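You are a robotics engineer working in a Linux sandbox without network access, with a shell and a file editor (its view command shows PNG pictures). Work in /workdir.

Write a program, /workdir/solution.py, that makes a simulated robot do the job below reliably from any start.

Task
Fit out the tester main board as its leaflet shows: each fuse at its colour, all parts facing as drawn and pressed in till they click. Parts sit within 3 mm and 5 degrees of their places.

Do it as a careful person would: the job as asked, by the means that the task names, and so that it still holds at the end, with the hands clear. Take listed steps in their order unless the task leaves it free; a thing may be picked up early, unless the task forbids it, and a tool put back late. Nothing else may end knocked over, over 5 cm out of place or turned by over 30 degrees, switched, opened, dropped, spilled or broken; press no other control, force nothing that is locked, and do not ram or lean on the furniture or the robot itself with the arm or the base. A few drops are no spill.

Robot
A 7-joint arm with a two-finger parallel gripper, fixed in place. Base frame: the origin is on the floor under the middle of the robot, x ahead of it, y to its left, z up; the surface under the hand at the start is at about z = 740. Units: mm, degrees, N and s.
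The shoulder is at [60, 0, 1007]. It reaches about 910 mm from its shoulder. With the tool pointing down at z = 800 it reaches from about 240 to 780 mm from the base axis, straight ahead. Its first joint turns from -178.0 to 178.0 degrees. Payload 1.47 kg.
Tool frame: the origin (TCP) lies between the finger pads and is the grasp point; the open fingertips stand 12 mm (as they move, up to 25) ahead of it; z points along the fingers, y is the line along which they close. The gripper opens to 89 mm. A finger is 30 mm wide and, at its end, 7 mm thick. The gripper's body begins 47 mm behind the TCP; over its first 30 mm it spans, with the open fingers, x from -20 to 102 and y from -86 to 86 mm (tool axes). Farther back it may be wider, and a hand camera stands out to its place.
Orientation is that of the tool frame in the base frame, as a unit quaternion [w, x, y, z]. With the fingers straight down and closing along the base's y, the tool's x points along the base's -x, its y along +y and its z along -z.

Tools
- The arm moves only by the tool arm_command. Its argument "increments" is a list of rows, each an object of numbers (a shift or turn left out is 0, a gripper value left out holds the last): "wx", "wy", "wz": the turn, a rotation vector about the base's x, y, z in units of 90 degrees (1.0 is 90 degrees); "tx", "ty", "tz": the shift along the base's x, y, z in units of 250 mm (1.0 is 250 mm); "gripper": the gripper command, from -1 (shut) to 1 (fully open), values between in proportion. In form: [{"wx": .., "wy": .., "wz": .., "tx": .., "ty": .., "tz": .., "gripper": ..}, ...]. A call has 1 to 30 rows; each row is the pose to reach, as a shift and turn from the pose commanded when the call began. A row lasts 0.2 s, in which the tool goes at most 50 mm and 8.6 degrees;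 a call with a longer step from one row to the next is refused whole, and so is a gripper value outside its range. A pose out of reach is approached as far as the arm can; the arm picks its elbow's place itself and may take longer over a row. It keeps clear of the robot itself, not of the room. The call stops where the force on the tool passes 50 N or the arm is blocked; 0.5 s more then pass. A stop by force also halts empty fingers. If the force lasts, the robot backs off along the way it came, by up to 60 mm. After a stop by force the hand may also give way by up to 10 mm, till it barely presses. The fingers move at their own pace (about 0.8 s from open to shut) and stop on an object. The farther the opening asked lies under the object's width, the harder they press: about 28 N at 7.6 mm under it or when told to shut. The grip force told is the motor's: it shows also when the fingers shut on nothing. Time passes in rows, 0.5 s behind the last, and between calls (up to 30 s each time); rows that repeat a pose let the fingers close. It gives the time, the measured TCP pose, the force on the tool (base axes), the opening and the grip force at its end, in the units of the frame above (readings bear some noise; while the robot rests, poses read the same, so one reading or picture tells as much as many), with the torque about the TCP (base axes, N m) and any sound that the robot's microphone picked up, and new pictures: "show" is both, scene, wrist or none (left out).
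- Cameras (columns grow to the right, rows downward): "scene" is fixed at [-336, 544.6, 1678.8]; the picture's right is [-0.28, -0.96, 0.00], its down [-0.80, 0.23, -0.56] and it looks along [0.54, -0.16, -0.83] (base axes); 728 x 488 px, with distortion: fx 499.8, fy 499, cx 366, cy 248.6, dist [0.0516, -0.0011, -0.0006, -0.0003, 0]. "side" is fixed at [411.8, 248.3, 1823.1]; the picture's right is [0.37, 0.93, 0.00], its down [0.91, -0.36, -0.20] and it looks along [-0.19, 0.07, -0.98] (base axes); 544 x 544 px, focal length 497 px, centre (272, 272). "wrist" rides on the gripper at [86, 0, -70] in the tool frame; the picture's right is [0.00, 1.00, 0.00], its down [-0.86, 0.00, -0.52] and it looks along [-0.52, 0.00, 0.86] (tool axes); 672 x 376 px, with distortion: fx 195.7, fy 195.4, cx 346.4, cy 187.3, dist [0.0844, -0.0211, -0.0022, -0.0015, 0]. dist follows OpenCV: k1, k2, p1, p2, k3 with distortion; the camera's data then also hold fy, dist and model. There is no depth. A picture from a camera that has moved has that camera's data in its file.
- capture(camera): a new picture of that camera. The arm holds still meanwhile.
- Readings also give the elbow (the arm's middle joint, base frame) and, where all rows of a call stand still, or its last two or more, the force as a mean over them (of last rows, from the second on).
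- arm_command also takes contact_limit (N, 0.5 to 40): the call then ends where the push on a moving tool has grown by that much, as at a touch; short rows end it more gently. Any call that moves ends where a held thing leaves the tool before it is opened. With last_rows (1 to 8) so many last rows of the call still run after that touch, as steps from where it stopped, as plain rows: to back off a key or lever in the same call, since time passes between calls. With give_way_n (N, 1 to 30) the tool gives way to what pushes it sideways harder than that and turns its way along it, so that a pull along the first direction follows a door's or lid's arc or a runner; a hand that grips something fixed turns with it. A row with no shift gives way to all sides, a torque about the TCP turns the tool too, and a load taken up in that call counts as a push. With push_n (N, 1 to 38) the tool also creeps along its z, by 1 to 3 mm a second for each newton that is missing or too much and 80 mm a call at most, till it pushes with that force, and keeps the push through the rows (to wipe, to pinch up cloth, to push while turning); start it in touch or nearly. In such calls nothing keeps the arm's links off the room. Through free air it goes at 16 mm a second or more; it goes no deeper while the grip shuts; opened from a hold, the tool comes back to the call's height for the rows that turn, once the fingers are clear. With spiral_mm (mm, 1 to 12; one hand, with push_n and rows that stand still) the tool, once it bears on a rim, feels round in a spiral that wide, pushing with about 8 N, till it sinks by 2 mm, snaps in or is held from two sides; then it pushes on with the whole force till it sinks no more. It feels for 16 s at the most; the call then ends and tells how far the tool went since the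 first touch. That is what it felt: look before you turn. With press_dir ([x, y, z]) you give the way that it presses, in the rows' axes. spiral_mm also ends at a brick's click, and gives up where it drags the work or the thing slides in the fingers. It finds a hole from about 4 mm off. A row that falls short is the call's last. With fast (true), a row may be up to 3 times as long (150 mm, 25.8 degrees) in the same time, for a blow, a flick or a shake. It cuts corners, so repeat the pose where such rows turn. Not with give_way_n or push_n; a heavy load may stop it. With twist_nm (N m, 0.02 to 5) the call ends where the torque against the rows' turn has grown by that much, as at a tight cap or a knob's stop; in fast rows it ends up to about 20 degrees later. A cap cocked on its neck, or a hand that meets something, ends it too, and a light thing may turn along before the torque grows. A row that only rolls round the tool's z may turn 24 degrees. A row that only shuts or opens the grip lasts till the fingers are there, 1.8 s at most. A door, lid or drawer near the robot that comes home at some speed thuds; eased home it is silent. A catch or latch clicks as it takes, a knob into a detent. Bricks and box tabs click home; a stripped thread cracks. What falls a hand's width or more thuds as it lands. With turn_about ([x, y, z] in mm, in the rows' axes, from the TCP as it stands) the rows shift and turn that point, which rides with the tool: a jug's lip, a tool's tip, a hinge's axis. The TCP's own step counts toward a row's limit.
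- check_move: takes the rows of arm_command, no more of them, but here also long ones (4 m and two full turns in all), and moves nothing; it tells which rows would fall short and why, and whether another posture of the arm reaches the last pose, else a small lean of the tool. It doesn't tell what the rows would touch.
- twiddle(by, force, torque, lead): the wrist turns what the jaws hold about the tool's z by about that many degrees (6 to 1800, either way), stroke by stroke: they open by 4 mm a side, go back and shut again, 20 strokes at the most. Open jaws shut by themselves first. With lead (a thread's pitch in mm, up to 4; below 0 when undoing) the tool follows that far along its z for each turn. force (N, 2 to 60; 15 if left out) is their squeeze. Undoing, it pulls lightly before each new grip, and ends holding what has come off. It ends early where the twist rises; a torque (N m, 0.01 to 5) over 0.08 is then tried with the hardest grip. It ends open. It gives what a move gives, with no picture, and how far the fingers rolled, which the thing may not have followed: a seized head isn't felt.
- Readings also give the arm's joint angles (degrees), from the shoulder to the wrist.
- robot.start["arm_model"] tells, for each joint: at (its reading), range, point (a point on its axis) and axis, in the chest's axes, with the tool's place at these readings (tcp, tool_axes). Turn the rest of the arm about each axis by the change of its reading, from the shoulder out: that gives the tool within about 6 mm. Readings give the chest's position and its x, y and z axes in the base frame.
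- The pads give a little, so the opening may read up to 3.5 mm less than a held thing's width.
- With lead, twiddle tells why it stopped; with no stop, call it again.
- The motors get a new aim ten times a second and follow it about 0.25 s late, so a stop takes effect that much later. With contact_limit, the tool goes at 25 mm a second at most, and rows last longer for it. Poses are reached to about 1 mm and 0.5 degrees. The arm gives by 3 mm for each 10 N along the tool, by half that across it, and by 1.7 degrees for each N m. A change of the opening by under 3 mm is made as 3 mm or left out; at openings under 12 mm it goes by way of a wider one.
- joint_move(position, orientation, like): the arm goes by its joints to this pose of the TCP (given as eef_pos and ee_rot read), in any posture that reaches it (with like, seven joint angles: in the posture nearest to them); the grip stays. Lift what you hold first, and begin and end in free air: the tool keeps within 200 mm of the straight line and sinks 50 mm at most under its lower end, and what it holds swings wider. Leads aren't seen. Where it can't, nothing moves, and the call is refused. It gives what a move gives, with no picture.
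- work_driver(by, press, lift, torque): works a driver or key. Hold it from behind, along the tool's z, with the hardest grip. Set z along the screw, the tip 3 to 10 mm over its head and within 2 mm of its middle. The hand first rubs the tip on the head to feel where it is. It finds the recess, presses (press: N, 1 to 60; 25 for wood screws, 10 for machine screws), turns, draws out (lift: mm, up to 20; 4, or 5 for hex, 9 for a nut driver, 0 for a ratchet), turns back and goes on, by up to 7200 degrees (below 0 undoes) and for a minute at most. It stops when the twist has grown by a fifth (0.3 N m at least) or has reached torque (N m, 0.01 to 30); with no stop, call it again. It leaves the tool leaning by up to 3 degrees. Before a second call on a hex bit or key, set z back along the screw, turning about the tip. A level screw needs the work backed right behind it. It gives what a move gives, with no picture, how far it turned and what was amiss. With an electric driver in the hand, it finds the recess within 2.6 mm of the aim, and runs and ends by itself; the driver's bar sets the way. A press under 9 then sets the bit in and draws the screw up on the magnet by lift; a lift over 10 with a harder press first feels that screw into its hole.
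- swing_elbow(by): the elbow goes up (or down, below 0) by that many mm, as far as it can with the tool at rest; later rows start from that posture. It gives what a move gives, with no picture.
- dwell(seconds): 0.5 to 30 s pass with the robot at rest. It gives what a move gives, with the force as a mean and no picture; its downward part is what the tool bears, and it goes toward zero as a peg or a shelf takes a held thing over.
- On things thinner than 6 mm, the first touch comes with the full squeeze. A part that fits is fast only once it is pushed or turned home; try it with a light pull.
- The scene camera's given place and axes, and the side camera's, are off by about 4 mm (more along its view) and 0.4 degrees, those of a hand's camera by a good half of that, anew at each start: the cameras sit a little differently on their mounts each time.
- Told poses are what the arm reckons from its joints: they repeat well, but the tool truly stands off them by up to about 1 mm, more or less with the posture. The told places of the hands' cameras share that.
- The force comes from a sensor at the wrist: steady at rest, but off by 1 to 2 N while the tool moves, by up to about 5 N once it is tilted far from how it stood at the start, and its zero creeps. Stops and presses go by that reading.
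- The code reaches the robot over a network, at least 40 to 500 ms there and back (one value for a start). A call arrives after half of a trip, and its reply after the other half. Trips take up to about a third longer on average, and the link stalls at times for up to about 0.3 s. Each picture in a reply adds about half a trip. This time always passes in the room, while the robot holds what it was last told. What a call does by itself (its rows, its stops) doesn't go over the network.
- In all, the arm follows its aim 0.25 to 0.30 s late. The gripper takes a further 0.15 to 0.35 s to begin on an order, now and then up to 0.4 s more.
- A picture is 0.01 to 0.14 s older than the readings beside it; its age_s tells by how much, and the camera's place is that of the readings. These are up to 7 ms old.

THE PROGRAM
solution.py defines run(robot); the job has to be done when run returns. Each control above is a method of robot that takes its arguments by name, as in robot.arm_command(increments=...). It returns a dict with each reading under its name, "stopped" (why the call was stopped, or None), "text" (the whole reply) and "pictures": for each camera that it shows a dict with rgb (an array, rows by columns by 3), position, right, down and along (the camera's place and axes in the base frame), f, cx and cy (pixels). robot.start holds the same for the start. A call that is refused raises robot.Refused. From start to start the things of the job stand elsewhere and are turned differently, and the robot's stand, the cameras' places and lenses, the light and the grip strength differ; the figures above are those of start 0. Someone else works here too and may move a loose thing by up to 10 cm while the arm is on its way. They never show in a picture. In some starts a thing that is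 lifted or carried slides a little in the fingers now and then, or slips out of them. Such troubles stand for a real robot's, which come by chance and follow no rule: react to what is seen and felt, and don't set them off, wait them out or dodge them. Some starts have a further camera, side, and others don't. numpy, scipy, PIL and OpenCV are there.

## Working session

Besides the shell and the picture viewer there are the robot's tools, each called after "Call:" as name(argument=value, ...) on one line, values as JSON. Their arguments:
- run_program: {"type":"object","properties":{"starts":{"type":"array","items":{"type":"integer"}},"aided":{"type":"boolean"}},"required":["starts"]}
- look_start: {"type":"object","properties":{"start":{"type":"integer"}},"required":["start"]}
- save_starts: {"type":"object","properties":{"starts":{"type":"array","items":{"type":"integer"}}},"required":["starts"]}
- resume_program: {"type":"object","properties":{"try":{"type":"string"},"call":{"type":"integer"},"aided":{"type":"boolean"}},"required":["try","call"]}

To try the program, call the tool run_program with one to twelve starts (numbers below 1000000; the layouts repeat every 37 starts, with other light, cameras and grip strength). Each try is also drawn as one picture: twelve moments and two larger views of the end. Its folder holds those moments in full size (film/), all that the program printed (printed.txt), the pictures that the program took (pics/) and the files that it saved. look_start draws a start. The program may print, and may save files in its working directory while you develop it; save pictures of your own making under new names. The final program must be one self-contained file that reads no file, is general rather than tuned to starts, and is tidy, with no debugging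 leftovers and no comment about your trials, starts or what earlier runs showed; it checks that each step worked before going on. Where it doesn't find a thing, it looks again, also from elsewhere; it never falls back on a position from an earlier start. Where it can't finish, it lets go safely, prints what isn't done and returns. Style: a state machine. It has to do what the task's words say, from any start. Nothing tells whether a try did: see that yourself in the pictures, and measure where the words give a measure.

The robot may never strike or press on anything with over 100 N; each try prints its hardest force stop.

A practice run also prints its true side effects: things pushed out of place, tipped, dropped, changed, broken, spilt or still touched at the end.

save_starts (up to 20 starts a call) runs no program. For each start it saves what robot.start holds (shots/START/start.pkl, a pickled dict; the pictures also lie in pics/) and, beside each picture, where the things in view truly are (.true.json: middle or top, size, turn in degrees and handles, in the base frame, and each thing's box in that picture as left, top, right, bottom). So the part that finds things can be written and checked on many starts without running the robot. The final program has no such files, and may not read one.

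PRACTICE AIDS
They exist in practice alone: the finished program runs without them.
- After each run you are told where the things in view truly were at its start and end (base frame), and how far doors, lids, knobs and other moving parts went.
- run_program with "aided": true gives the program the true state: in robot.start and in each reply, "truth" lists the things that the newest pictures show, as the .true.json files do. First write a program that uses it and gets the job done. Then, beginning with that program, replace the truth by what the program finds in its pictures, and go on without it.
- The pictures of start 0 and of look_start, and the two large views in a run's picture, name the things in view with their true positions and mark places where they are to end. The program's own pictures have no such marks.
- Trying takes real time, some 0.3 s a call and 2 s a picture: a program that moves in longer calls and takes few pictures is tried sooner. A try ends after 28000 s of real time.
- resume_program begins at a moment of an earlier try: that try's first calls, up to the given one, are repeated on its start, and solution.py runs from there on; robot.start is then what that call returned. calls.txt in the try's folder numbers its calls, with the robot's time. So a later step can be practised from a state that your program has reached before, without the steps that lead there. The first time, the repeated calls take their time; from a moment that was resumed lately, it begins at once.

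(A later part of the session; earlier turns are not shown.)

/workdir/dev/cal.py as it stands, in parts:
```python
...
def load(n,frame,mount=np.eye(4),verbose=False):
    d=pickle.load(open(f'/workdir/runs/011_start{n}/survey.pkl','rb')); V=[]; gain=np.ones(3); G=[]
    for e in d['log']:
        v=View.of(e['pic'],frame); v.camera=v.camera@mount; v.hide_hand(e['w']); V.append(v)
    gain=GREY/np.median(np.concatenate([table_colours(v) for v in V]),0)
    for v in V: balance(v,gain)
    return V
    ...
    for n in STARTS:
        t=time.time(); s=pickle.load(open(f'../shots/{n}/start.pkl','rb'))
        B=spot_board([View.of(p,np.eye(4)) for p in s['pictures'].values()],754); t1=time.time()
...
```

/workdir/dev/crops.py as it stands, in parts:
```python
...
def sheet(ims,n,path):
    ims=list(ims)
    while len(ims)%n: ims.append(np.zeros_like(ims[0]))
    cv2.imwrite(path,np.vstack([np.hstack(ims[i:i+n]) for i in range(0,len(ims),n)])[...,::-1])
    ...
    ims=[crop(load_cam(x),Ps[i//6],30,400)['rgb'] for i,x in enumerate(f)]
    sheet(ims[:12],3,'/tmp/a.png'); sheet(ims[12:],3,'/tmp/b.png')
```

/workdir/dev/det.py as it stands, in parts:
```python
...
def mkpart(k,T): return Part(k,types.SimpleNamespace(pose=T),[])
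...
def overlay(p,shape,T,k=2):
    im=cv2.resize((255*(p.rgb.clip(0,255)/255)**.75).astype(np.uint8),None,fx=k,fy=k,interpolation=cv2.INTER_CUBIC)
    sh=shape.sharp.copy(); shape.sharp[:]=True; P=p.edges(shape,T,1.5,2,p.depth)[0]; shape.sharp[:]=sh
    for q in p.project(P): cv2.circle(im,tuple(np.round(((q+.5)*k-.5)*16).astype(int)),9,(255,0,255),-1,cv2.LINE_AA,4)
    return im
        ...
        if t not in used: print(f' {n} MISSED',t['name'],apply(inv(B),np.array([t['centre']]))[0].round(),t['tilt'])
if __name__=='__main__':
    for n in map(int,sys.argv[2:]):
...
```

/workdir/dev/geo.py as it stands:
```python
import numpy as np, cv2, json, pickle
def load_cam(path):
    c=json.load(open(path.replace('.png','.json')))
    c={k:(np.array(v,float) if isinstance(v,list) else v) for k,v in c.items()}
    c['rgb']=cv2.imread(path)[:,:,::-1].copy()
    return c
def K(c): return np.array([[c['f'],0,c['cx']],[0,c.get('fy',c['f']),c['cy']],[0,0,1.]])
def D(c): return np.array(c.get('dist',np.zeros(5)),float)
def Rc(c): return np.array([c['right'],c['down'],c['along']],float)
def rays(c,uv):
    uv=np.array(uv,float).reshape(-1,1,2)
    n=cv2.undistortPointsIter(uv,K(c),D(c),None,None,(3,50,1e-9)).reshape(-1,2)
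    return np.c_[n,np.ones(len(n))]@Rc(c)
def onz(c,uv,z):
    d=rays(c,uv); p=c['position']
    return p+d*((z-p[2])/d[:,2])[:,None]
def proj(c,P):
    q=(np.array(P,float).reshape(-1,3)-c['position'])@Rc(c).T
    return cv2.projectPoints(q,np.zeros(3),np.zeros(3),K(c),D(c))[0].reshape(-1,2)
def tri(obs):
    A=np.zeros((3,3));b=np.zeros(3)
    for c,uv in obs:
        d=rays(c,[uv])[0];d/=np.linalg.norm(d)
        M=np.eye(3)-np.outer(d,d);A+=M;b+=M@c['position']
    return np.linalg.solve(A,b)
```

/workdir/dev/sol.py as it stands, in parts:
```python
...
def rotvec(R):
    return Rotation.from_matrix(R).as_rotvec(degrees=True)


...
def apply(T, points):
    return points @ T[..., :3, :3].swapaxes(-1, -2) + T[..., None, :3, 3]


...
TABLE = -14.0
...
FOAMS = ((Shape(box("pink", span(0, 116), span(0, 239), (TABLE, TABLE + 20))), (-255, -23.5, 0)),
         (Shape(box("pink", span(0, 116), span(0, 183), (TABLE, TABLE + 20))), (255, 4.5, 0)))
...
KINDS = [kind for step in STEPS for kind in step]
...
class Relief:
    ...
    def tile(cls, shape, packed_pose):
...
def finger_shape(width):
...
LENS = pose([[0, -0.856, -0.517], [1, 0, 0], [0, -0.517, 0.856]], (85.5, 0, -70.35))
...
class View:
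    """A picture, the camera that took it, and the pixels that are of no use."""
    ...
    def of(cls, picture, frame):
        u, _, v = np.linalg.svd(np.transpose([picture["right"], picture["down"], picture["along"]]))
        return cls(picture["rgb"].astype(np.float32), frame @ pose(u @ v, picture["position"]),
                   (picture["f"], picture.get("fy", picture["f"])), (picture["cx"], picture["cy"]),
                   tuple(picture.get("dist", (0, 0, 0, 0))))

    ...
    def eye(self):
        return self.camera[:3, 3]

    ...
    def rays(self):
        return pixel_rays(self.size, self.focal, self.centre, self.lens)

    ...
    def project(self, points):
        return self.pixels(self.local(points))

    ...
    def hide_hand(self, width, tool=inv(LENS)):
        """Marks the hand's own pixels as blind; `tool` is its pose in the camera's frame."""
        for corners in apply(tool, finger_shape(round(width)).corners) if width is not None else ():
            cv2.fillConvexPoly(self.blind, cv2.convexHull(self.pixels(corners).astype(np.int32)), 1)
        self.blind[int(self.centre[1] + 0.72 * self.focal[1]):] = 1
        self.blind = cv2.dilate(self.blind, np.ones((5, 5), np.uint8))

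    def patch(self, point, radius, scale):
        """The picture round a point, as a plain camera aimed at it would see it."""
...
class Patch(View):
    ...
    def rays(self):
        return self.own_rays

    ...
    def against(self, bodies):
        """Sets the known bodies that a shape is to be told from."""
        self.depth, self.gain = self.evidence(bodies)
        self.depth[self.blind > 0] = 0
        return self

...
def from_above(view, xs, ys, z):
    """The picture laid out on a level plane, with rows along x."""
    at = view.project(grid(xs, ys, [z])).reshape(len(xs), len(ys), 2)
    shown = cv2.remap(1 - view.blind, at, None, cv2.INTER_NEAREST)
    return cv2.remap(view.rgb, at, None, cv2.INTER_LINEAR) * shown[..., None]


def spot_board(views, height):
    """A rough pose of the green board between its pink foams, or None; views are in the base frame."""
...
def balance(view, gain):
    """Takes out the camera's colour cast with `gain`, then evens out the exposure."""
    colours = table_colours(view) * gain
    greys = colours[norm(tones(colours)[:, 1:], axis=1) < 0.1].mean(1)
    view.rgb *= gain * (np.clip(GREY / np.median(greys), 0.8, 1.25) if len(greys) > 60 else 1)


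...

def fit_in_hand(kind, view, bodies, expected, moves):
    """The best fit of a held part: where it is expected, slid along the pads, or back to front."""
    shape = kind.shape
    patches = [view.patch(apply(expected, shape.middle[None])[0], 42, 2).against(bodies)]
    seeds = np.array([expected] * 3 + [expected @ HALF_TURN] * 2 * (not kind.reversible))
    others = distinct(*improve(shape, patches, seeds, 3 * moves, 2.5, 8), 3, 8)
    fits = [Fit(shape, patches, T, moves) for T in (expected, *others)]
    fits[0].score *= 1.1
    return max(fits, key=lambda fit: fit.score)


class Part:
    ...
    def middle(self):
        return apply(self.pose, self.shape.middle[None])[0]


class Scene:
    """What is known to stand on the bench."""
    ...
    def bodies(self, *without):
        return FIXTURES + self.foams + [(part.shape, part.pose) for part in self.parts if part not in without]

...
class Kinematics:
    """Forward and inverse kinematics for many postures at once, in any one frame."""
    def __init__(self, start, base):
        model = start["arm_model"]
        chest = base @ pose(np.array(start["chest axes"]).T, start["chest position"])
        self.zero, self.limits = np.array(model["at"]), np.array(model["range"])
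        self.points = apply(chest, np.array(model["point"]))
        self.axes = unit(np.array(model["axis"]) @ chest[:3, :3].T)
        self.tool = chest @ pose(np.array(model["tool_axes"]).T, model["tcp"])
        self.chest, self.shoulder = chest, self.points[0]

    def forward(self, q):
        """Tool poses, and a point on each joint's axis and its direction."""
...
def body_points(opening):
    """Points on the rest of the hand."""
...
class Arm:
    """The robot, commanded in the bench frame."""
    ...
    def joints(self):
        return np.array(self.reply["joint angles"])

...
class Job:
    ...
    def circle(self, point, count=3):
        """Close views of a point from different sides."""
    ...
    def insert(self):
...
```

View /workdir/runs/012_start0/film.png

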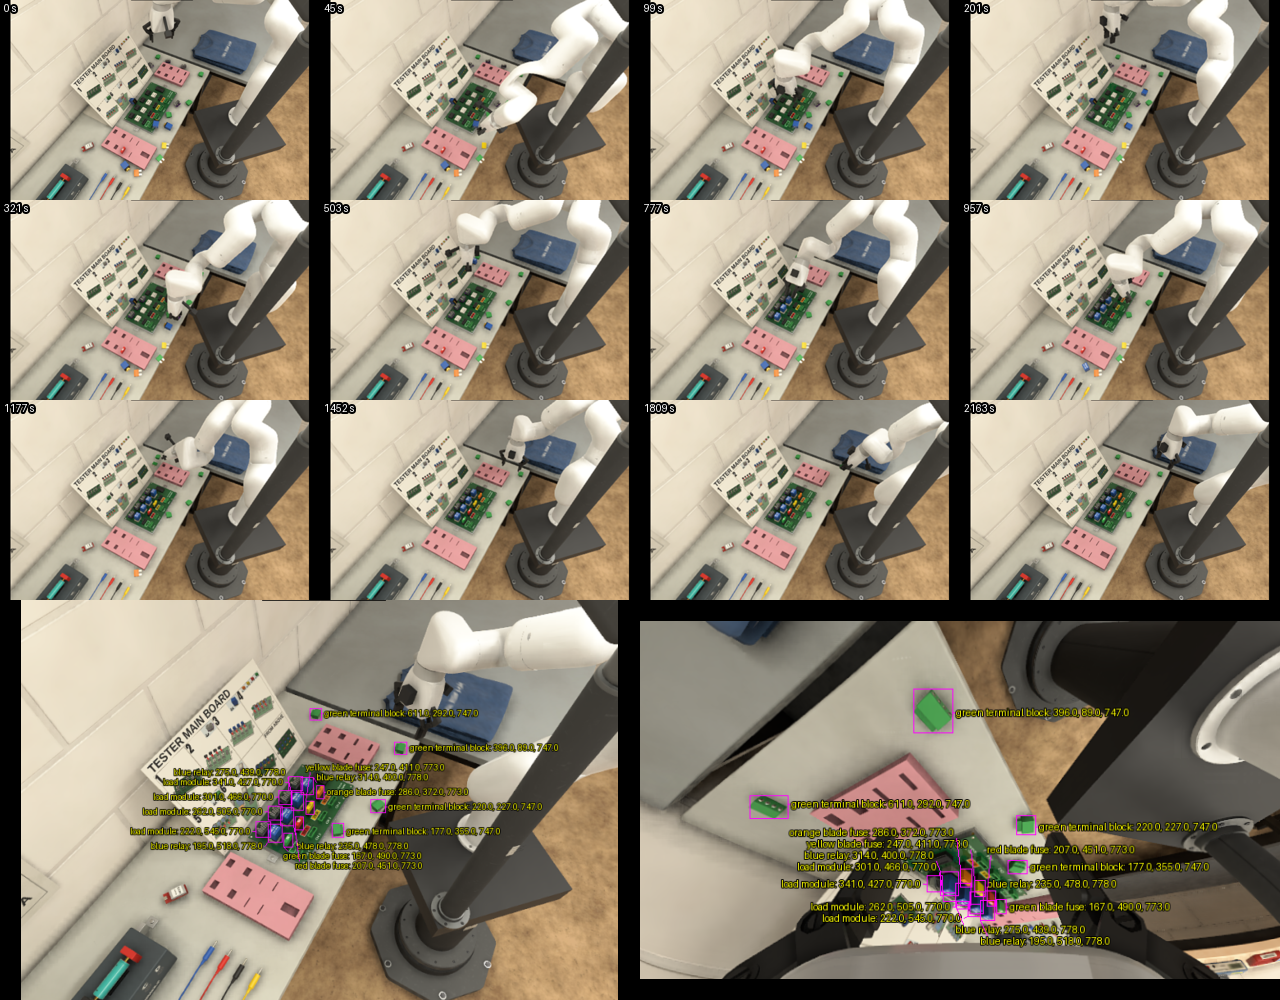

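```bash
cd /workdir/dev; cat crops.py | head -23 | cut -c1-200; cat > rp.py <<'E'
from det import *
from PIL import Image
class Run:
    def __init__(s,d):
        s.d=glob.glob(f'/workdir/runs/{d}*')[0]; s.E=[]; f=open(s.d+'/events.pkl','rb')
        while True:
            try: s.E.append(pickle.load(f))
            except Exception: break
        s.files=[f for f in sorted(glob.glob(s.d+'/pics/*_wrist.png'),key=lambda f:int(f.split('/')[-1].split('_')[0])) if not f.endswith('/000_wrist.png')]
        s.looks={e['n']:e for e in s.E if e['tag']=='look'}; s.first=next((e for e in s.E if e['tag']=='survey'),None)
    def view(s,n):
        e=s.looks[n]; f=s.files[n-1]; p=json.load(open(f[:-3]+'json')); p['rgb']=np.array(Image.open(f).convert('RGB'))
        c=e if e['gain'] is not None else s.first
        v=View.of(p,inv(c['bench'])); v.camera=v.camera@c['mount']; v.hide_hand(e['width'] if e['hidden'] else None,inv(LENS@c['mount'])); balance(v,c['gain']); v.n=n; return v
    def scene(s,e):
        sc=Scene(); sc.foams=[(S,T) for (S,_),T in zip(FOAMS,e['foams'])]; sc.parts=[mkpart(KINDS[k],T) for k,T,_ in e['parts']]
        for p,(k,T,seated) in zip(sc.parts,e['parts']):
            if seated: p.seat=min(p.kind.seats,key=lambda S:norm((S-T)[:3,3]))
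        return sc,(None if e['part'] is None else sc.parts[e['part']])
    def inhand(s,n):
        e=next(e for e in s.E if e['tag']=='inhand' and e['n']==n); sc,p=s.scene(e); v=s.view(n)
        return e,p,v,sc.bodies(p)+[(finger_shape(round(e['width'])),e['tool'])]
def show(p,k=2): return cv2.resize((255*(p.rgb.clip(0,255)/255)**.75).astype(np.uint8),None,fx=k,fy=k,interpolation=cv2.INTER_CUBIC)
if __name__=='__main__':
    r=Run(sys.argv[2]); ims=[]
    for n in map(int,sys.argv[3:]):
        if sys.argv[1]=='h':
            e,p,v,b=r.inhand(n); q=v.patch(apply(e['expected'],p.shape.middle[None])[0],32,3).against(b)
            ims+=[show(q,1),overlay(q,p.shape,e['expected'],1),overlay(q,p.shape,e['fit'],1)]
        elif sys.argv[1]=='p':
            e=r.looks[n]; sc,p=r.scene(e); q=r.view(n).patch(p.middle,48,2).against(sc.bodies(p)); ims+=[show(q,1),overlay(q,p.shape,p.pose,1)]
        else: ims.append(show(r.view(n),1))
    sheet(ims,2 if sys.argv[1]=='f' else 6,'/tmp/a.png')
E
python3 rp.py h 012_start0 37 53 74 75 98 99 41 62
```

```text
from geo import *
import glob
def crop(c,P,half=32,size=420):
    """virtual pinhole view aimed at P, z up"""
    d=np.array(P,float)-c['position']; r=np.linalg.norm(d); d/=r
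    x=np.cross(d,[0,0,1.]); 
    x=x/np.linalg.norm(x) if np.linalg.norm(x)>.15 else -c['right']+d*(c['right']@d)
    x/=np.linalg.norm(x); y=np.cross(d,x)
    v=dict(position=c['position'],right=x,down=y,along=d,f=size/2*r/half,cx=size/2-.5,cy=size/2-.5)
    g=np.stack(np.meshgrid(np.arange(size),np.arange(size)),-1).reshape(-1,2)
    D_=np.c_[(g-v['cx'])/v['f'],np.ones(len(g))]@Rc(v)
    uv=proj(c,c['position']+D_*100).reshape(size,size,2).astype(np.float32)
    v['rgb']=cv2.remap(c['rgb'],uv[...,0],uv[...,1],cv2.INTER_CUBIC)
    return v
def sheet(ims,n,path):
    ims=list(ims)
    while len(ims)%n: ims.append(np.zeros_like(ims[0]))
    cv2.imwrite(path,np.vstack([np.hstack(ims[i:i+n]) for i in range(0,len(ims),n)])[...,::-1])
if __name__=='__main__':
    f=sorted(glob.glob('../runs/005_start0/pics/*wrist.png'))[1:]
    Ps=[[226,291,754],[114,381,751],[177,355,747],[20,424,744]]
    ims=[crop(load_cam(x),Ps[i//6],30,400)['rgb'] for i,x in enumerate(f)]
    sheet(ims[:12],3,'/tmp/a.png'); sheet(ims[12:],3,'/tmp/b.png')
```

View /tmp/a.png

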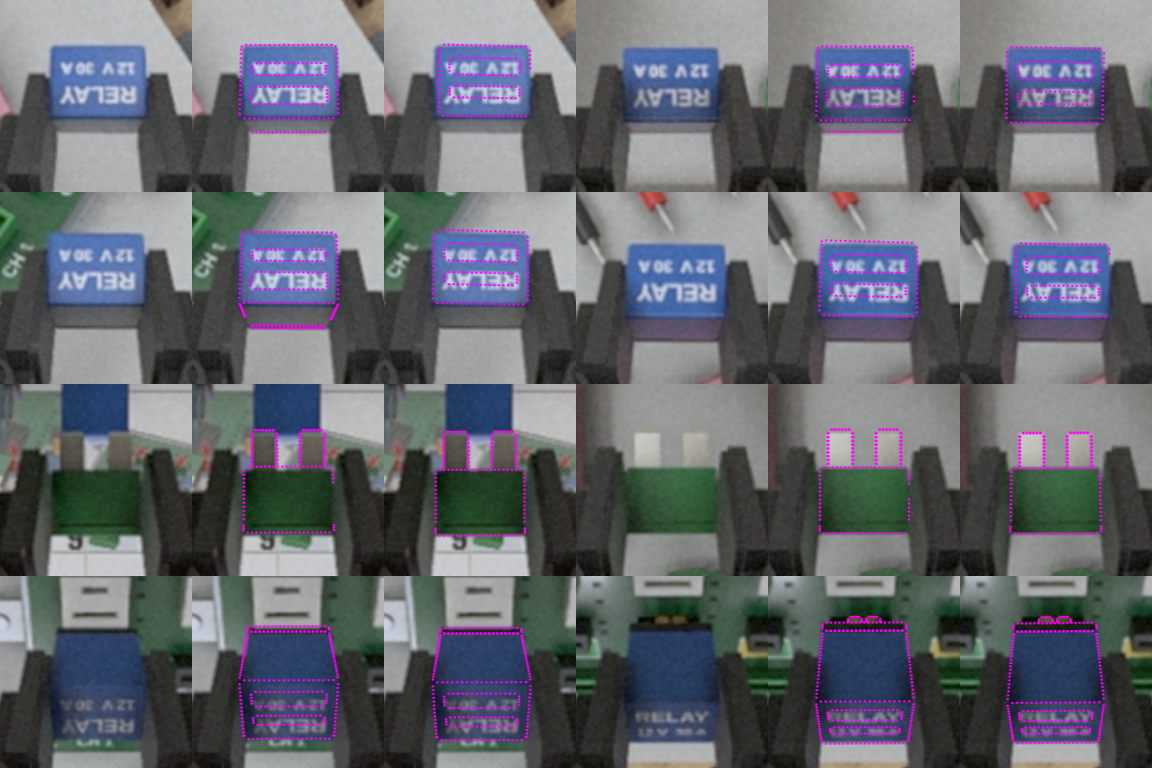

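```bash
cd /workdir/dev; cat > sur.py <<'E'
from rp import *
ims=[]
for n in STARTS:
    s=pickle.load(open(f'../shots/{n}/start.pkl','rb')); v=View.of(s['pictures']['scene'],inv(C[n][0])); im=s['pictures']['scene']['rgb'].copy()
    for a,b in (((400,-185),(400,260)),((400,-185),(-600,-185))):
        P=v.project(np.linspace((*a,TABLE),(*b,TABLE),30)); [cv2.circle(im,tuple(p.astype(int)),2,(255,0,0),-1) for p in P]
    cv2.putText(im,str(n),(10,40),0,1.3,(255,255,0),3); ims.append(cv2.resize(im,(486,326),interpolation=cv2.INTER_AREA))
sheet(ims,3,'/tmp/a.png')
E
python3 sur.py
```

```text
(no output)
```

View /tmp/a.png

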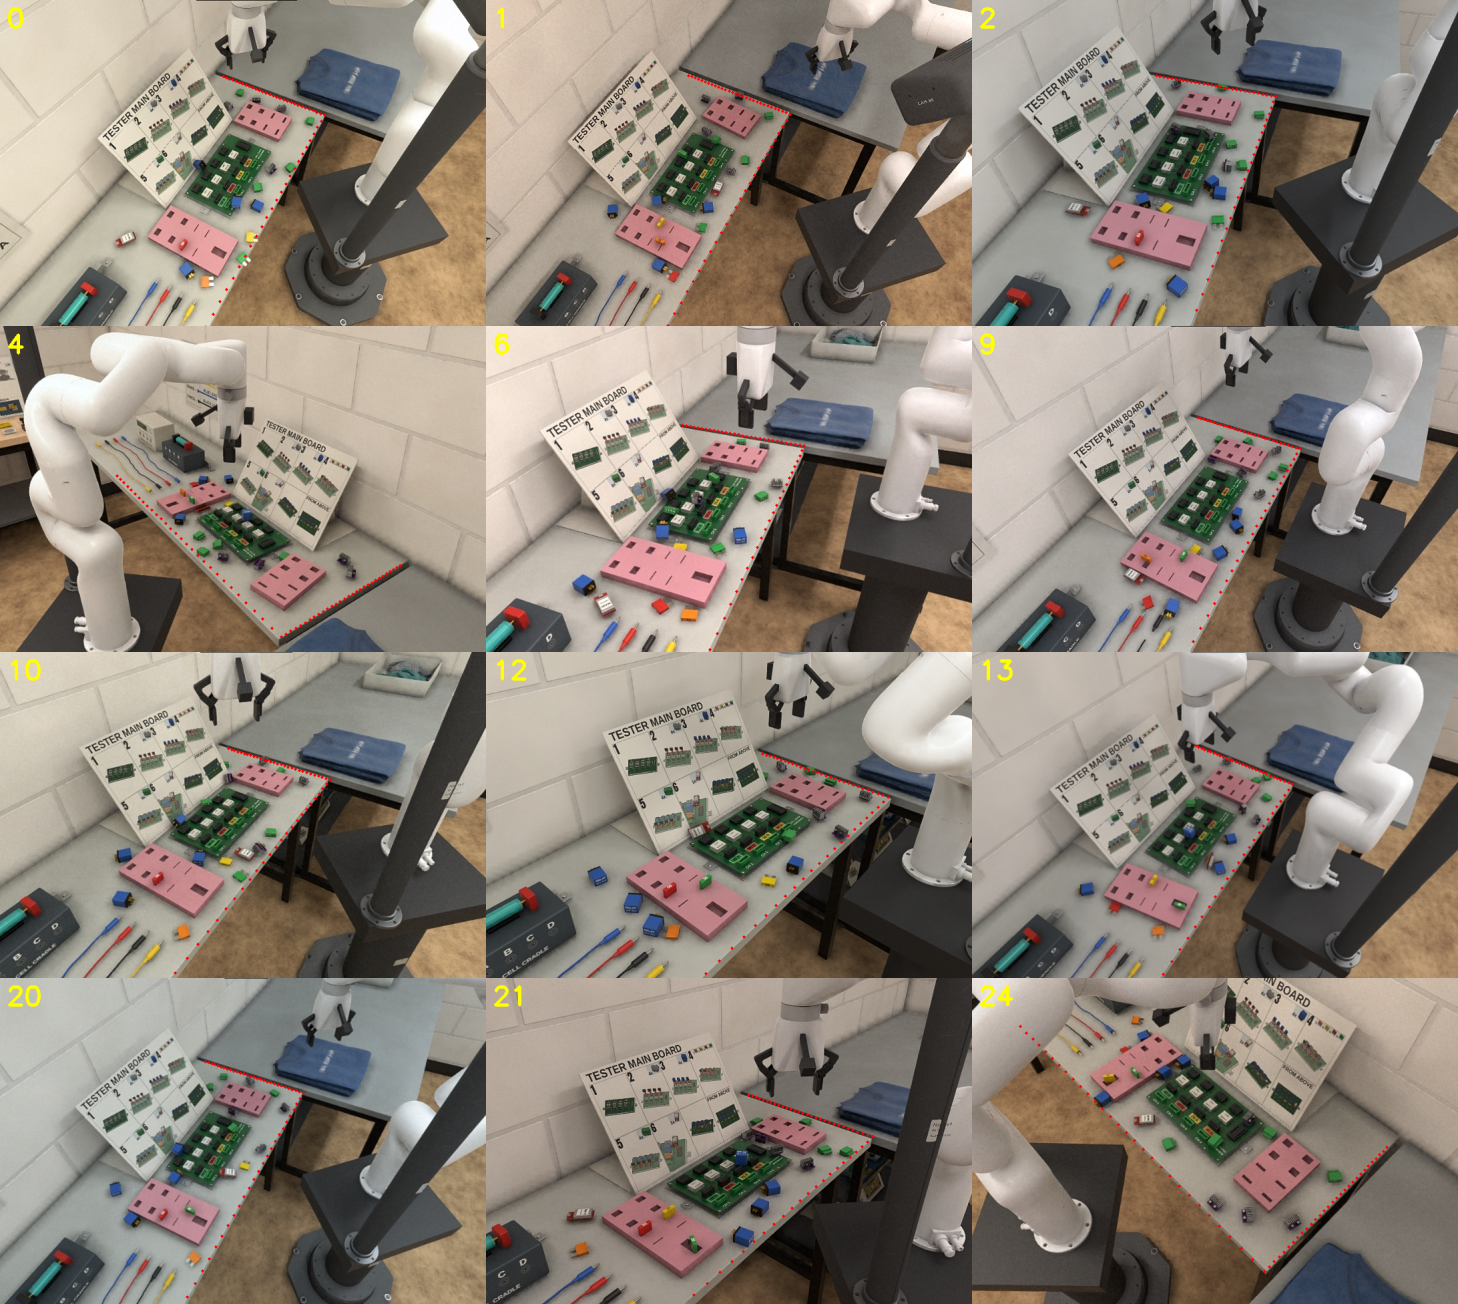

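```bash
cd /workdir/dev; cat > sur2.py <<'E'
from rp import *
def ray(v,px): px=np.array(px); d=v.rays[int(px[1]),int(px[0])]; return v.camera[:3,:3]@d
def onz(v,px,z): d=ray(v,px); return v.eye+d*(z-v.eye[2])/d[2]
for n,px in ((0,(517,372)),(1,(538,415)),(2,(589,397)),(9,(617,380)),(10,(577,394)),(13,(569,454)),(20,(544,410))):
    s=pickle.load(open(f'../shots/{n}/start.pkl','rb')); v=View.of(s['pictures']['scene'],np.eye(4)); print(n,onz(v,px,745),'yaw',rotvec(C[n][0][:3,:3])[2].round(), 'sh',apply(inv(C[n][0]),np.array([[60,0,1007.]]))[0].round())
s=pickle.load(open(f'../shots/0/start.pkl','rb')); a=View.of(s['pictures']['side'],np.eye(4)); b=View.of(s['pictures']['scene'],np.eye(4))
for z in (700,745,790): print(z,onz(a,(163,181),z),onz(b,(517,372),z))
print([k for k in s if k not in ('pictures','text','arm_model')]); print(s['text'][-700:])
# shirt: orthophotos from survey views at several heights
ims=[]
for n in (0,4,21):
    B,m=C[n]; V=load(n,inv(B),m); V=sorted(V,key=lambda v:-v.eye[0])[:4]
    for z in (-14,10,35,60):
        O=[from_above(v,np.arange(350,750,1.4),np.arange(200,-360,-1.4),z).swapaxes(0,1) for v in V]; W=sum((o.sum(2,keepdims=True)>0) for o in O)
        ims.append((sum(O)/np.maximum(W,1)).clip(0,255).astype(np.uint8))
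sheet(ims[:8],4,'/tmp/a.png')
E
python3 sur2.py
```

```text
0 [-86.44 170.65 745.  ] yaw -45.0 sh [ 162. -443.  253.]
1 [-83.51 169.43 745.  ] yaw -45.0 sh [ 113. -592.  253.]
2 [-120.43  173.53  745.  ] yaw -45.0 sh [  62. -493.  252.]
9 [-112.13  145.31  745.  ] yaw -90.0 sh [ 119. -375.  253.]
10 [-112.51  167.13  745.  ] yaw -45.0 sh [ 162. -492.  253.]
13 [-126.49  174.95  745.  ] yaw -90.0 sh [  70. -375.  252.]
20 [-107.06  169.81  745.  ] yaw -45.0 sh [ 112. -544.  252.]
700 [-103.51  170.67  700.  ] [-74.41 152.62 700.  ]
745 [-82.87 173.78 745.  ] [-86.44 170.65 745.  ]
790 [-62.22 176.89 790.  ] [-98.47 188.67 790.  ]
['stopped', 'time', 'eef_pos', 'ee_rot', 'contact_force', 'torque', 'grip_width', 'grasp_force', 'joint angles', 'elbow', 'chest position', 'chest axes']
time: 0.0
eef_pos: [427.3, 320.4, 1049.4]
ee_rot: [0.0, 0.0, 1.0, 0.0]
contact_force: [0.0, 0.0, 0.0]
torque: [0.0, 0.0, 0.0]
grip_width: 88.8
grasp_force: 0.0
joint angles: [39.0, 1.5, 2.0, 101.7, 0.0, 76.8, -138.9]
elbow: [104.9, 38.9, 1299.1]
chest position: [0.1, 0.1, 1007.0]
chest axes: [[1.0, 0.0, 0.0], [0.0, 1.0, 0.0], [0.0, 0.0, 1.0]]
```

View /tmp/a.png

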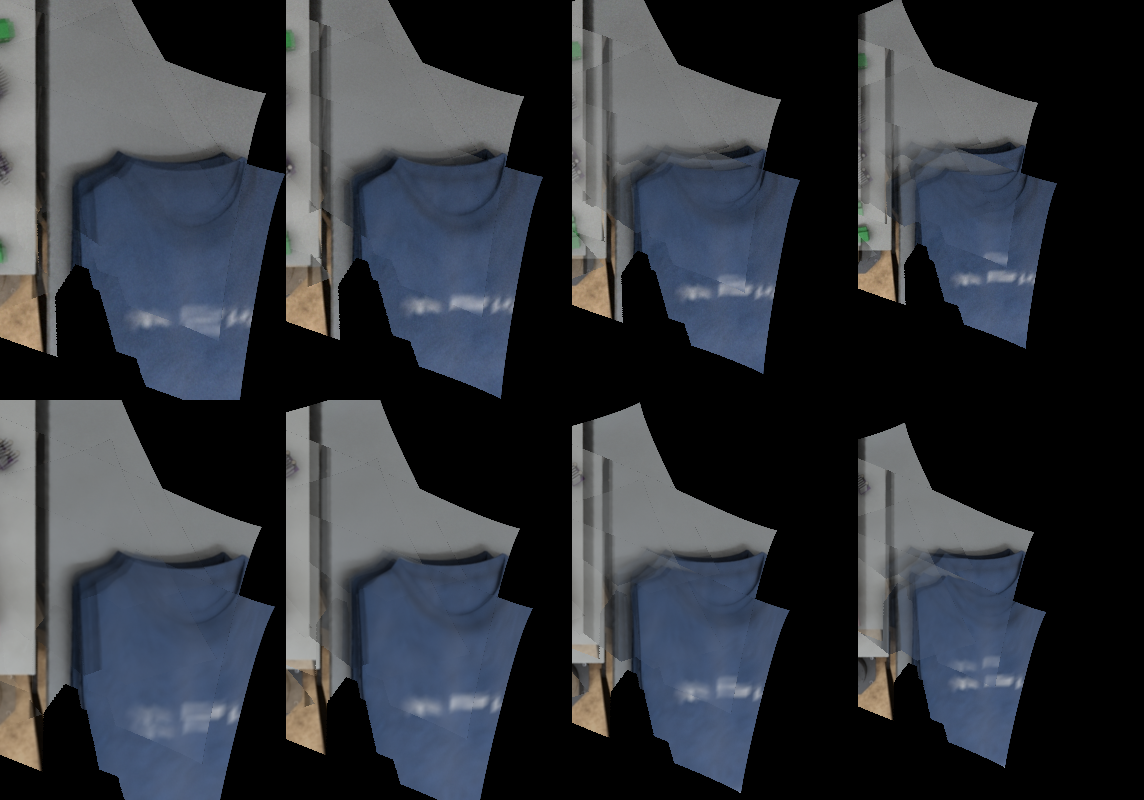

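```bash
cd /workdir; grep -B3 -A3 'stopped on the way' runs/012_start0/log.txt | cut -c1-250; cp solution.py /tmp/sol_dev.py; cat > solution.py <<'E'
import sys; sys.path.insert(0,'/workdir/dev')
from sol import *
def run(robot):
    a=Arm(robot)
    def go(q,quiet=False):
        q=np.array(q,float); T=a.model.forward(q[None])[0][0]
        try:
            a.reply=robot.joint_move(position=T[:3,3].tolist(),like=q.tolist(),orientation=np.roll(Rotation.from_matrix(T[:3,:3]).as_quat(),1).tolist())
            if not quiet or a.reply['stopped']: print(q.astype(int),'->',a.joints.round().astype(int),a.reply['stopped'])
            return True
        except robot.Refused as e: print(q.astype(int),'REFUSED',str(e)[:330])
    for j in range(108,135,3):
        if not go([j,19,0,102,-24,63,85],True): break
    print('last',a.joints.round())
    if abs(robot.start['joint angles'][0]-39)<.5:
        go([85,-18,6,150,-72,26,-68]); go([21,12,2,130,-31,-35,12]); go([21,12,2,130,-31,35,12]); go([21,12,2,130,-31,-35,12])
        go([47,-53,40,142,2,44,33]); go([17,-42,93,166,4,-5,69])
E
cd dev; python3 - <<'E'
from cal import *
out=[]
for n in range(27):
    s=pickle.load(open(f'../shots/{n}/start.pkl','rb')); B=spot_board([View.of(p,np.eye(4)) for p in s['pictures'].values()],754)
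    out.append((n,int(round(rotvec(B[:3,:3])[2])),*apply(inv(B),np.array([[60,0,1007.]]))[0,:2].round().astype(int).tolist()))
print(out)
E
```

```text
  swing False [8.,-26.,80.,164.,4.,-8.,30.] [-20.,-15.,98.,162.,-2.,-18.,12.] []
  swing False [10.,-30.,82.,164.,5.,-8.,38.] [8.,-21.,79.,163.,10.,-9.,17.] []
  swing False [26.,-32.,65.,164.,10.,-1.,31.] [8.,-21.,79.,163.,10.,-9.,17.] []
  TROUBLE stopped on the way [-50.4,-75.,103.2] w 88.80 the arm was blocked (arm near the robot's body); the commanded pose is now the measured on [8.,-22.,79.,163.,10.,-9.,18.]
  EXAMINE [-50.4,-75.,0.] [170, 171, 172] cpu1 dropped []
    [0.1,0.2,0.,0.,-0.,-0.1] terminal block [-5.8,-108.8,-6.8] [-0.,1.,-0.] q 4.23 l 772
  swing True [71.,0.,0.,140.,-0.,40.,26.] [55.,0.,16.,140.,-1.,40.,26.] []
[(0, -42, 138, -446), (1, -48, 136, -591), (2, -42, 39, -492), (3, -42, 34, -594), (4, -48, 186, -475), (5, -42, 82, -551), (6, -90, 176, -476), (7, -42, -17, -489), (8, -42, 93, -444), (9, -90, 120, -372), (10, -42, 135, -503), (11, -42, 186, -500), (12, -90, 176, -372), (13, -90, 72, -372), (14, -90, 16, -372), (15, -42, 138, -446), (16, -42, 39, -492), (17, -42, 183, -449), (18, -42, 37, -537), (19, -90, 72, -372), (20, -42, 88, -546), (21, -45, 116, -438), (22, -42, -9, -439), (23, -48, 96, -587), (24, -42, -15, -444), (25, -42, 98, -450), (26, -90, 120, -380)]
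```

Call:
run_program(starts=[0,2,13])

```text
start 0: the program ran to its end; ended at 24 s after 10 calls; force stops 0; side effects: none; picture: runs/013_start0/film.png
truly, at the start (base frame, mm): load module middle [226.0, 291.0, 754.0], turned 120.0 degrees; load module middle [549.0, 242.0, 754.0], turned 73.0 degrees; load module middle [547.0, 352.0, 754.0], turned -160.0 degrees; load module middle [479.0, 163.0, 754.0], turned -102.0 degrees; blue relay middle [114.0, 381.0, 751.0], turned -46.0 degrees; blue relay middle [-26.0, 624.0, 751.0], turned 116.0 degrees; blue relay middle [305.0, 516.0, 763.0], turned 45.0 degrees; blue relay middle [139.0, 436.0, 765.0], turned -117.0 degrees; green blade fuse middle [-35.0, 465.0, 744.0], turned 119.0 degrees; red blade fuse middle [45.0, 620.0, 765.0], turned -45.0 degrees; yellow blade fuse middle [20.0, 424.0, 744.0], turned 160.0 degrees; orange blade fuse middle [-66.0, 579.0, 744.0], turned 170.0 degrees; green terminal block middle [611.0, 292.0, 747.0], turned -37.0 degrees; green terminal block middle [220.0, 227.0, 747.0], turned -65.0 degrees; green terminal block middle [177.0, 355.0, 747.0], turned 172.0 degrees; green terminal block middle [392.0, 85.0, 747.0], turned -37.0 degrees
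truly, at the end (base frame, mm): load module middle [226.0, 291.0, 754.0], turned 120.0 degrees; load module middle [549.0, 242.0, 754.0], turned 73.0 degrees; load module middle [547.0, 352.0, 754.0], turned -160.0 degrees; load module middle [479.0, 163.0, 754.0], turned -102.0 degrees; blue relay middle [114.0, 381.0, 751.0], turned -46.0 degrees; blue relay middle [-26.0, 624.0, 751.0], turned 116.0 degrees; blue relay middle [305.0, 516.0, 763.0], turned 45.0 degrees; blue relay middle [139.0, 436.0, 765.0], turned -117.0 degrees; green blade fuse middle [-35.0, 465.0, 744.0], turned 119.0 degrees; red blade fuse middle [45.0, 620.0, 765.0], turned -45.0 degrees; yellow blade fuse middle [20.0, 424.0, 744.0], turned 160.0 degrees; orange blade fuse middle [-66.0, 579.0, 744.0], turned 170.0 degrees; green terminal block middle [611.0, 292.0, 747.0], turned -37.0 degrees; green terminal block middle [220.0, 227.0, 747.0], turned -65.0 degrees; green terminal block middle [177.0, 355.0, 747.0], turned 172.0 degrees; green terminal block middle [392.0, 85.0, 747.0], turned -37.0 degrees
[117  19   0 102 -24  63  85] REFUSED it found no way there; nothing moved
last [111.  19.   4. 102. -26.  64.  86.]
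[ 85 -18   6 150 -72  26 -68] -> [ 83 -18   8 150 -71  25 -69] None
[ 21  12   2 130 -31 -35  12] -> [ 21  12   2 130 -30 -35  11] None
[ 21  12   2 130 -31  35  12] -> [ 20  12   3 130 -32  35  13] None
[ 21  12   2 130 -31 -35  12] -> [ 22  12   2 130 -30 -35  11] None
[ 47 -53  40 142   2  44  33] -> [ 47 -53  40 142   2  44  33] None
[ 17 -42  93 166   4  -5  69] REFUSED it found no way there; nothing moved

start 2: the program ran to its end; ended at 8 s after 4 calls; force stops 0; side effects: none; picture: runs/013_start2/film.png
truly, at the start (base frame, mm): load module middle [278.0, 296.0, 756.0], turned 51.0 degrees; load module middle [474.0, 362.0, 768.0], turned 29.0 degrees; load module middle [721.0, 257.0, 754.0], turned -79.0 degrees; load module middle [407.0, 284.0, 768.0], turned -167.0 degrees; blue relay middle [238.0, 365.0, 754.0], turned -47.0 degrees; blue relay middle [262.0, 539.0, 751.0], turned 88.0 degrees; blue relay middle [205.0, 361.0, 751.0], turned -35.0 degrees; blue relay middle [20.0, 554.0, 751.0], turned -64.0 degrees; green blade fuse middle [128.0, 401.0, 744.0], turned 64.0 degrees; red blade fuse middle [151.0, 585.0, 765.0], turned -45.0 degrees; yellow blade fuse middle [229.0, 498.0, 744.0], turned -65.0 degrees; orange blade fuse middle [140.0, 647.0, 744.0], turned -78.0 degrees; green terminal block middle [269.0, 255.0, 747.0], turned -23.0 degrees; green terminal block middle [637.0, 121.0, 747.0], turned 54.0 degrees; green terminal block middle [361.0, 237.0, 747.0], turned -103.0 degrees; green terminal block middle [442.0, 89.0, 747.0], turned 66.0 degrees
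truly, at the end (base frame, mm): load module middle [278.0, 296.0, 756.0], turned 51.0 degrees; load module middle [474.0, 362.0, 768.0], turned 29.0 degrees; load module middle [721.0, 257.0, 754.0], turned -79.0 degrees; load module middle [407.0, 284.0, 768.0], turned -167.0 degrees; blue relay middle [238.0, 365.0, 754.0], turned -47.0 degrees; blue relay middle [262.0, 539.0, 751.0], turned 88.0 degrees; blue relay middle [205.0, 361.0, 751.0], turned -35.0 degrees; blue relay middle [20.0, 554.0, 751.0], turned -64.0 degrees; green blade fuse middle [128.0, 401.0, 744.0], turned 64.0 degrees; red blade fuse middle [151.0, 585.0, 765.0], turned -45.0 degrees; yellow blade fuse middle [229.0, 498.0, 744.0], turned -65.0 degrees; orange blade fuse middle [140.0, 647.0, 744.0], turned -78.0 degrees; green terminal block middle [269.0, 255.0, 747.0], turned -23.0 degrees; green terminal block middle [637.0, 121.0, 747.0], turned 54.0 degrees; green terminal block middle [361.0, 237.0, 747.0], turned -103.0 degrees; green terminal block middle [442.0, 89.0, 747.0], turned 66.0 degrees
[117  19   0 102 -24  63  85] REFUSED it found no way there; nothing moved
last [112.  19.   3. 102. -25.  64.  85.]

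start 13: the program ran to its end; ended at 9 s after 4 calls; force stops 0; side effects: none; picture: runs/013_start13/film.png
truly, at the start (base frame, mm): load module middle [281.0, -87.0, 754.0], turned 93.0 degrees; load module middle [603.0, -199.0, 754.0], turned -114.0 degrees; load module middle [343.0, -103.0, 756.0], turned -130.0 degrees; load module middle [528.0, -300.0, 754.0], turned -132.0 degrees; blue relay middle [430.0, 94.0, 775.0], turned 180.0 degrees; blue relay middle [576.0, 405.0, 751.0], turned -44.0 degrees; blue relay middle [290.0, 137.0, 751.0], turned -130.0 degrees; blue relay middle [318.0, 30.0, 751.0], turned -44.0 degrees; green blade fuse middle [309.0, 310.0, 765.0], turned -167.0 degrees; red blade fuse middle [469.0, 405.0, 744.0], turned 10.0 degrees; yellow blade fuse middle [419.0, 287.0, 765.0], turned -81.0 degrees; orange blade fuse middle [322.0, 392.0, 744.0], turned 37.0 degrees; green terminal block middle [511.0, -23.0, 761.0], turned 35.0 degrees; green terminal block middle [302.0, -206.0, 747.0], turned -10.0 degrees; green terminal block middle [349.0, -309.0, 747.0], turned 136.0 degrees; green terminal block middle [379.0, -267.0, 747.0], turned -109.0 degrees
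truly, at the end (base frame, mm): load module middle [281.0, -87.0, 754.0], turned 93.0 degrees; load module middle [603.0, -199.0, 754.0], turned -114.0 degrees; load module middle [343.0, -103.0, 756.0], turned -130.0 degrees; load module middle [528.0, -300.0, 754.0], turned -132.0 degrees; blue relay middle [430.0, 94.0, 775.0], turned 180.0 degrees; blue relay middle [576.0, 405.0, 751.0], turned -44.0 degrees; blue relay middle [290.0, 137.0, 751.0], turned -130.0 degrees; blue relay middle [318.0, 30.0, 751.0], turned -44.0 degrees; green blade fuse middle [309.0, 310.0, 765.0], turned -167.0 degrees; red blade fuse middle [469.0, 405.0, 744.0], turned 10.0 degrees; yellow blade fuse middle [419.0, 287.0, 765.0], turned -81.0 degrees; orange blade fuse middle [322.0, 392.0, 744.0], turned 37.0 degrees; green terminal block middle [511.0, -23.0, 761.0], turned 35.0 degrees; green terminal block middle [302.0, -206.0, 747.0], turned -10.0 degrees; green terminal block middle [349.0, -309.0, 747.0], turned 136.0 degrees; green terminal block middle [379.0, -267.0, 747.0], turned -109.0 degrees
[117  19   0 102 -24  63  85] REFUSED it found no way there; nothing moved
last [110.  19.   5. 102. -26.  64.  86.]
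```

```bash
cd /workdir/dev; cat > self.py <<'E'
from rp import *
import re
r=Run('012_start0'); m=Kinematics(pickle.load(open('../shots/0/start.pkl','rb')),np.eye(4))
acc=np.array([e['joints'] for e in r.E]); ref=[]
for l in open(r.d+'/log.txt'):
    if 'swing False' in l: ref.append(eval(l.split()[2]))
ref=np.unique(np.array(ref),axis=0)
def feats(q):
    T,P,_=m.forward(q); s=np.linspace(0,1,12)[:,None]
    seg=lambda a,b:a[:,None]+s*(b-a)[:,None]
    upper=seg(P[:,1],P[:,3]); fore=np.concatenate([seg(P[:,3],P[:,5]),seg(P[:,5],P[:,6])],1); hand=apply(T,body_points(89))
    mast=lambda A:norm(A[...,:2]-(-100,168),axis=-1).min(1)
    col=np.linspace((60,0,740),(60,0,1007),12)
    d=lambda A,B:norm(A[:,:,None]-B[:,None],axis=-1).min((1,2))
    return np.c_[mast(upper),mast(fore),mast(hand),d(hand,np.tile(col,(len(q),1,1))),d(hand,upper),d(hand,seg(P[:,3],P[:,5])[:,:8]),d(fore[:,8:],np.tile(col,(len(q),1,1)))].round().astype(int)
print('mast upper,fore,hand | hand-col hand-upper hand-fore wrist-col'); F=feats(acc); print('acc min',F.min(0),'J4',acc[:,3].max(),'J6',acc[:,5].min())
for q,f in zip(ref,feats(ref)):
    if q[0]<100 or f[1]>72: print(q.astype(int),f)
q=np.array([[111,19,4,102,-26,64,86],[117,19,0,102,-24,63,85],[8,-22,79,163,10,-9,18.]]); print(feats(q))
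E
python3 self.py | head -50
```

```text
mast upper,fore,hand | hand-col hand-upper hand-fore wrist-col
acc min [ 40  40  61 138 138  34 168] J4 168.0 J6 -82.8
[ -5 -26  94 164   3 -14  33] [109  94 157 238 234 126 189]
[  4 -39  97 166   7 -13  58] [133  69 124 228 227 127 180]
[  8 -26  80 164   4  -8  30] [138 106 160 239 236 129 189]
[ 10 -30  82 164   5  -8  38] [142  94 149 238 235 128 189]
[ 17 -42  93 166   4  -5  69] [174  65  87 233 233 132 180]
[ 18  17   4 138 -37 -30  17] [232 313 454 348 305 116 299]
[ 21  22   2 138 -31 -35  12] [232 326 455 349 305 113 299]
[ 23  27   1 138 -28 -38   9] [232 339 451 347 304 111 299]
[ 26 -32  65 164  10  -1  31] [186 106 148 239 236 131 189]
[ 41 -41  34 104  -2  70  25] [226  55  92 454 374 151 421]
[ 44 -51  36 125  -2  57  32] [230  48  80 389 364 147 349]
[  61    3  -23  133 -137  -23   43] [232 242 318 279 248 104 319]
[ 74  16   5 168  33 -57   1] [196 193 187 184 187  85 171]
[ 75 -10  10 166  59 -36 -25] [224 172 193 191 187 106 180]
[ 80   3   1 132 155 -26 -72] [199 185 212 266 237  98 323]
[ 87   1   4 146 111 -26 -38] [194 157 202 234 221 104 266]
[ 93  28  -2 161  43 -66   8] [153 153 158 199 195  67 201]
[ 95  12  -1 163  51 -57  -4] [161 148 157 199 195  80 193]
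[ 96   3  -1 162  59 -52 -14] [184 145 161 200 193  85 197]
[113  16   2  83 -22  84  79] [117  77 286 485 365 157 479]
[113  16   2  89 -23  78  80] [117  77 286 480 377 158 464]
[113  16   2  93 -23  74  82] [117  77 283 475 380 159 453]
[113  18   2  73 -22  92  76] [111  79 289 499 344 151 501]
[114  23   2  55 -23 104  72] [ 94  75 287 521 312 133 532]
[116  15  -2  84 -21  83  78] [119  75 283 484 368 157 477]
[116  15  -2  92 -22  76  81] [119  75 281 472 380 159 456]
[116  16  -2  96 -22  71  82] [115  76 281 471 380 159 445]
[116  17  -2  71 -21  93  75] [112  75 283 502 341 149 505]
[119  10  -5  91 -20  82  70] [137  74 258 463 368 152 459]
[119  11  -6  99 -20  73  72] [134  78 262 455 375 153 436]
[119  13  -6 105 -21  66  75] [125  76 260 449 376 154 418]
[119  15  -6 108 -22  61  77] [117  75 259 449 376 155 409]
[119  17  -6 110 -22  57  78] [110  74 258 449 376 155 402]
[[110  82 278 467 381 160 427]
 [102  68 274 468 381 160 427]
 [141 115 169 246 242 130 193]]
```

```bash
cd /workdir/dev; cat >> self.py <<'E'
print('ACC'); A=np.unique(acc.round(),axis=0)
for q,f in zip(A,feats(A)):
    if f[:3].min()<85 or f[3:].min()<75 or q[3]>160 or q[5]<-15: print(q.astype(int),f)
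E
python3 self.py | sed -n '/ACC/,$p' | head -50
```

```text
ACC
[  4 -15  14 161  24  36  73] [206 206 369 217 245 151 202]
[  4 -15  14 161  24  36  74] [206 206 368 217 245 151 202]
[  8 -16   0 161  12  42  44] [216 216 398 212 231 142 202]
[  9 -18  15 168  44   7 -44] [199 199 369 216 215 132 171]
[  9 -16   0 161  12  42  44] [216 216 396 212 231 142 202]
[ 10 -18   8 168  44   8 -50] [205 205 382 212 212 131 171]
[ 12 -19  -3 167  64  21  77] [214 214 396 199 199 144 175]
[ 13 -19  -4 167  64  22  77] [216 216 394 199 199 145 175]
[ 13 -18  -5 166  64  21  77] [218 218 403 204 204 144 180]
[ 14 -19  -5 166  63  22  77] [217 217 399 205 205 145 180]
[ 14 -19  -5 167  64  21  77] [217 217 396 199 199 144 175]
[ 14 -18  -5 166  65  21  77] [219 219 401 203 203 144 180]
[ 14 -16   8 166  38   6 -39] [212 212 382 230 228 133 180]
[ 15 -15   2 161  18  35  77] [219 219 372 219 246 152 202]
[ 15 -14   1 161  18  35  77] [222 222 372 217 246 152 202]
[ 16 -19  -7 166  63  21  78] [221 221 401 205 205 144 180]
[ 16 -19  -7 167  64  20  78] [221 221 397 199 199 144 175]
[ 16 -18  -5 168  35   8 -48] [220 220 395 215 215 132 171]
[ 16 -15   1 161  18  35  77] [221 221 372 219 246 152 202]
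[ 20 -13  -5 163  38   7 -50] [231 231 410 239 237 131 193]
[ 22  26   2 138 -28 -38   8] [232 338 452 347 305 111 299]
[ 36 -16  13 165 -34   9  54] [218 216 268 229 227 132 184]
[ 42 -22 -28 166  27  20 -75] [232 264 384 224 225 141 180]
[ 43 -23 -28 166  27  21 -76] [232 266 380 224 224 142 180]
[ 50 -21  -1 165 -12  43 -46] [232 232 257 189 206 143 184]
[ 50  20 -12 143  33 -23 -10] [232 271 437 331 300 121 279]
[ 59 -90 -30 168 -25  76 -12] [232 323 255 139 139 157 171]
[ 62 -20  -6 165 -50  19  77] [232 234 233 218 218 139 184]
[ 62 -20   2 165 -46  20  80] [232 216 210 221 221 141 184]
[ 64 -25 -45 167   3  13 -49] [232 303 373 226 225 135 175]
[ 68 -78  -2 167 -20  72  44] [232 221 162 150 150 147 175]
[ 70 -13  -4 166   0   3  -1] [232 217 233 246 243 139 180]
[ 72  16   6 168  33 -57   1] [199 197 190 184 187  85 171]
[ 72  36   5 165  30 -83   8] [202 193 171 163 163  37 165]
[  74  -16  -18  165 -142   18  147] [232 243 169 139 142 128 184]
[  78  -14   -8  164 -123   23  142] [232 213 132 160 163 131 189]
[ 79 -10 -17 162 -26   3  22] [232 230 235 260 256 136 197]
[  80  -13  -25  161 -149   17  152] [232 249 187 156 159 128 202]
[ 81 -14 -17 164 -42   5  39] [232 230 200 239 237 132 189]
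[ 85 -19 -14 167 -48   9  52] [232 215 155 215 215 131 175]
[ 85 -11  14 161 -91  32 136] [227 129  62 213 215 136 202]
[  85  -10   -5  161 -113   25  140] [232 189 112 185 187 132 202]
[ 87 -19 -18 167 -50  10  53] [232 222 161 214 214 131 175]
[  88  -12   -5  163 -108   28  138] [232 182 100 182 184 133 193]
[ 90  28   7 130  -5 -27  -7] [154 154 238 401 334 121 330]
[ 91  28   0 161  44 -66   7] [157 158 158 198 194  66 201]
[ 91  41  -1 158  42 -83  14] [158 163 146 186 176  34 194]
[ 94  27   4 130  -1 -23  -9] [144 144 239 405 337 123 330]
[ 94  30   5 129   0 -26 -10] [144 144 238 407 336 121 334]
```

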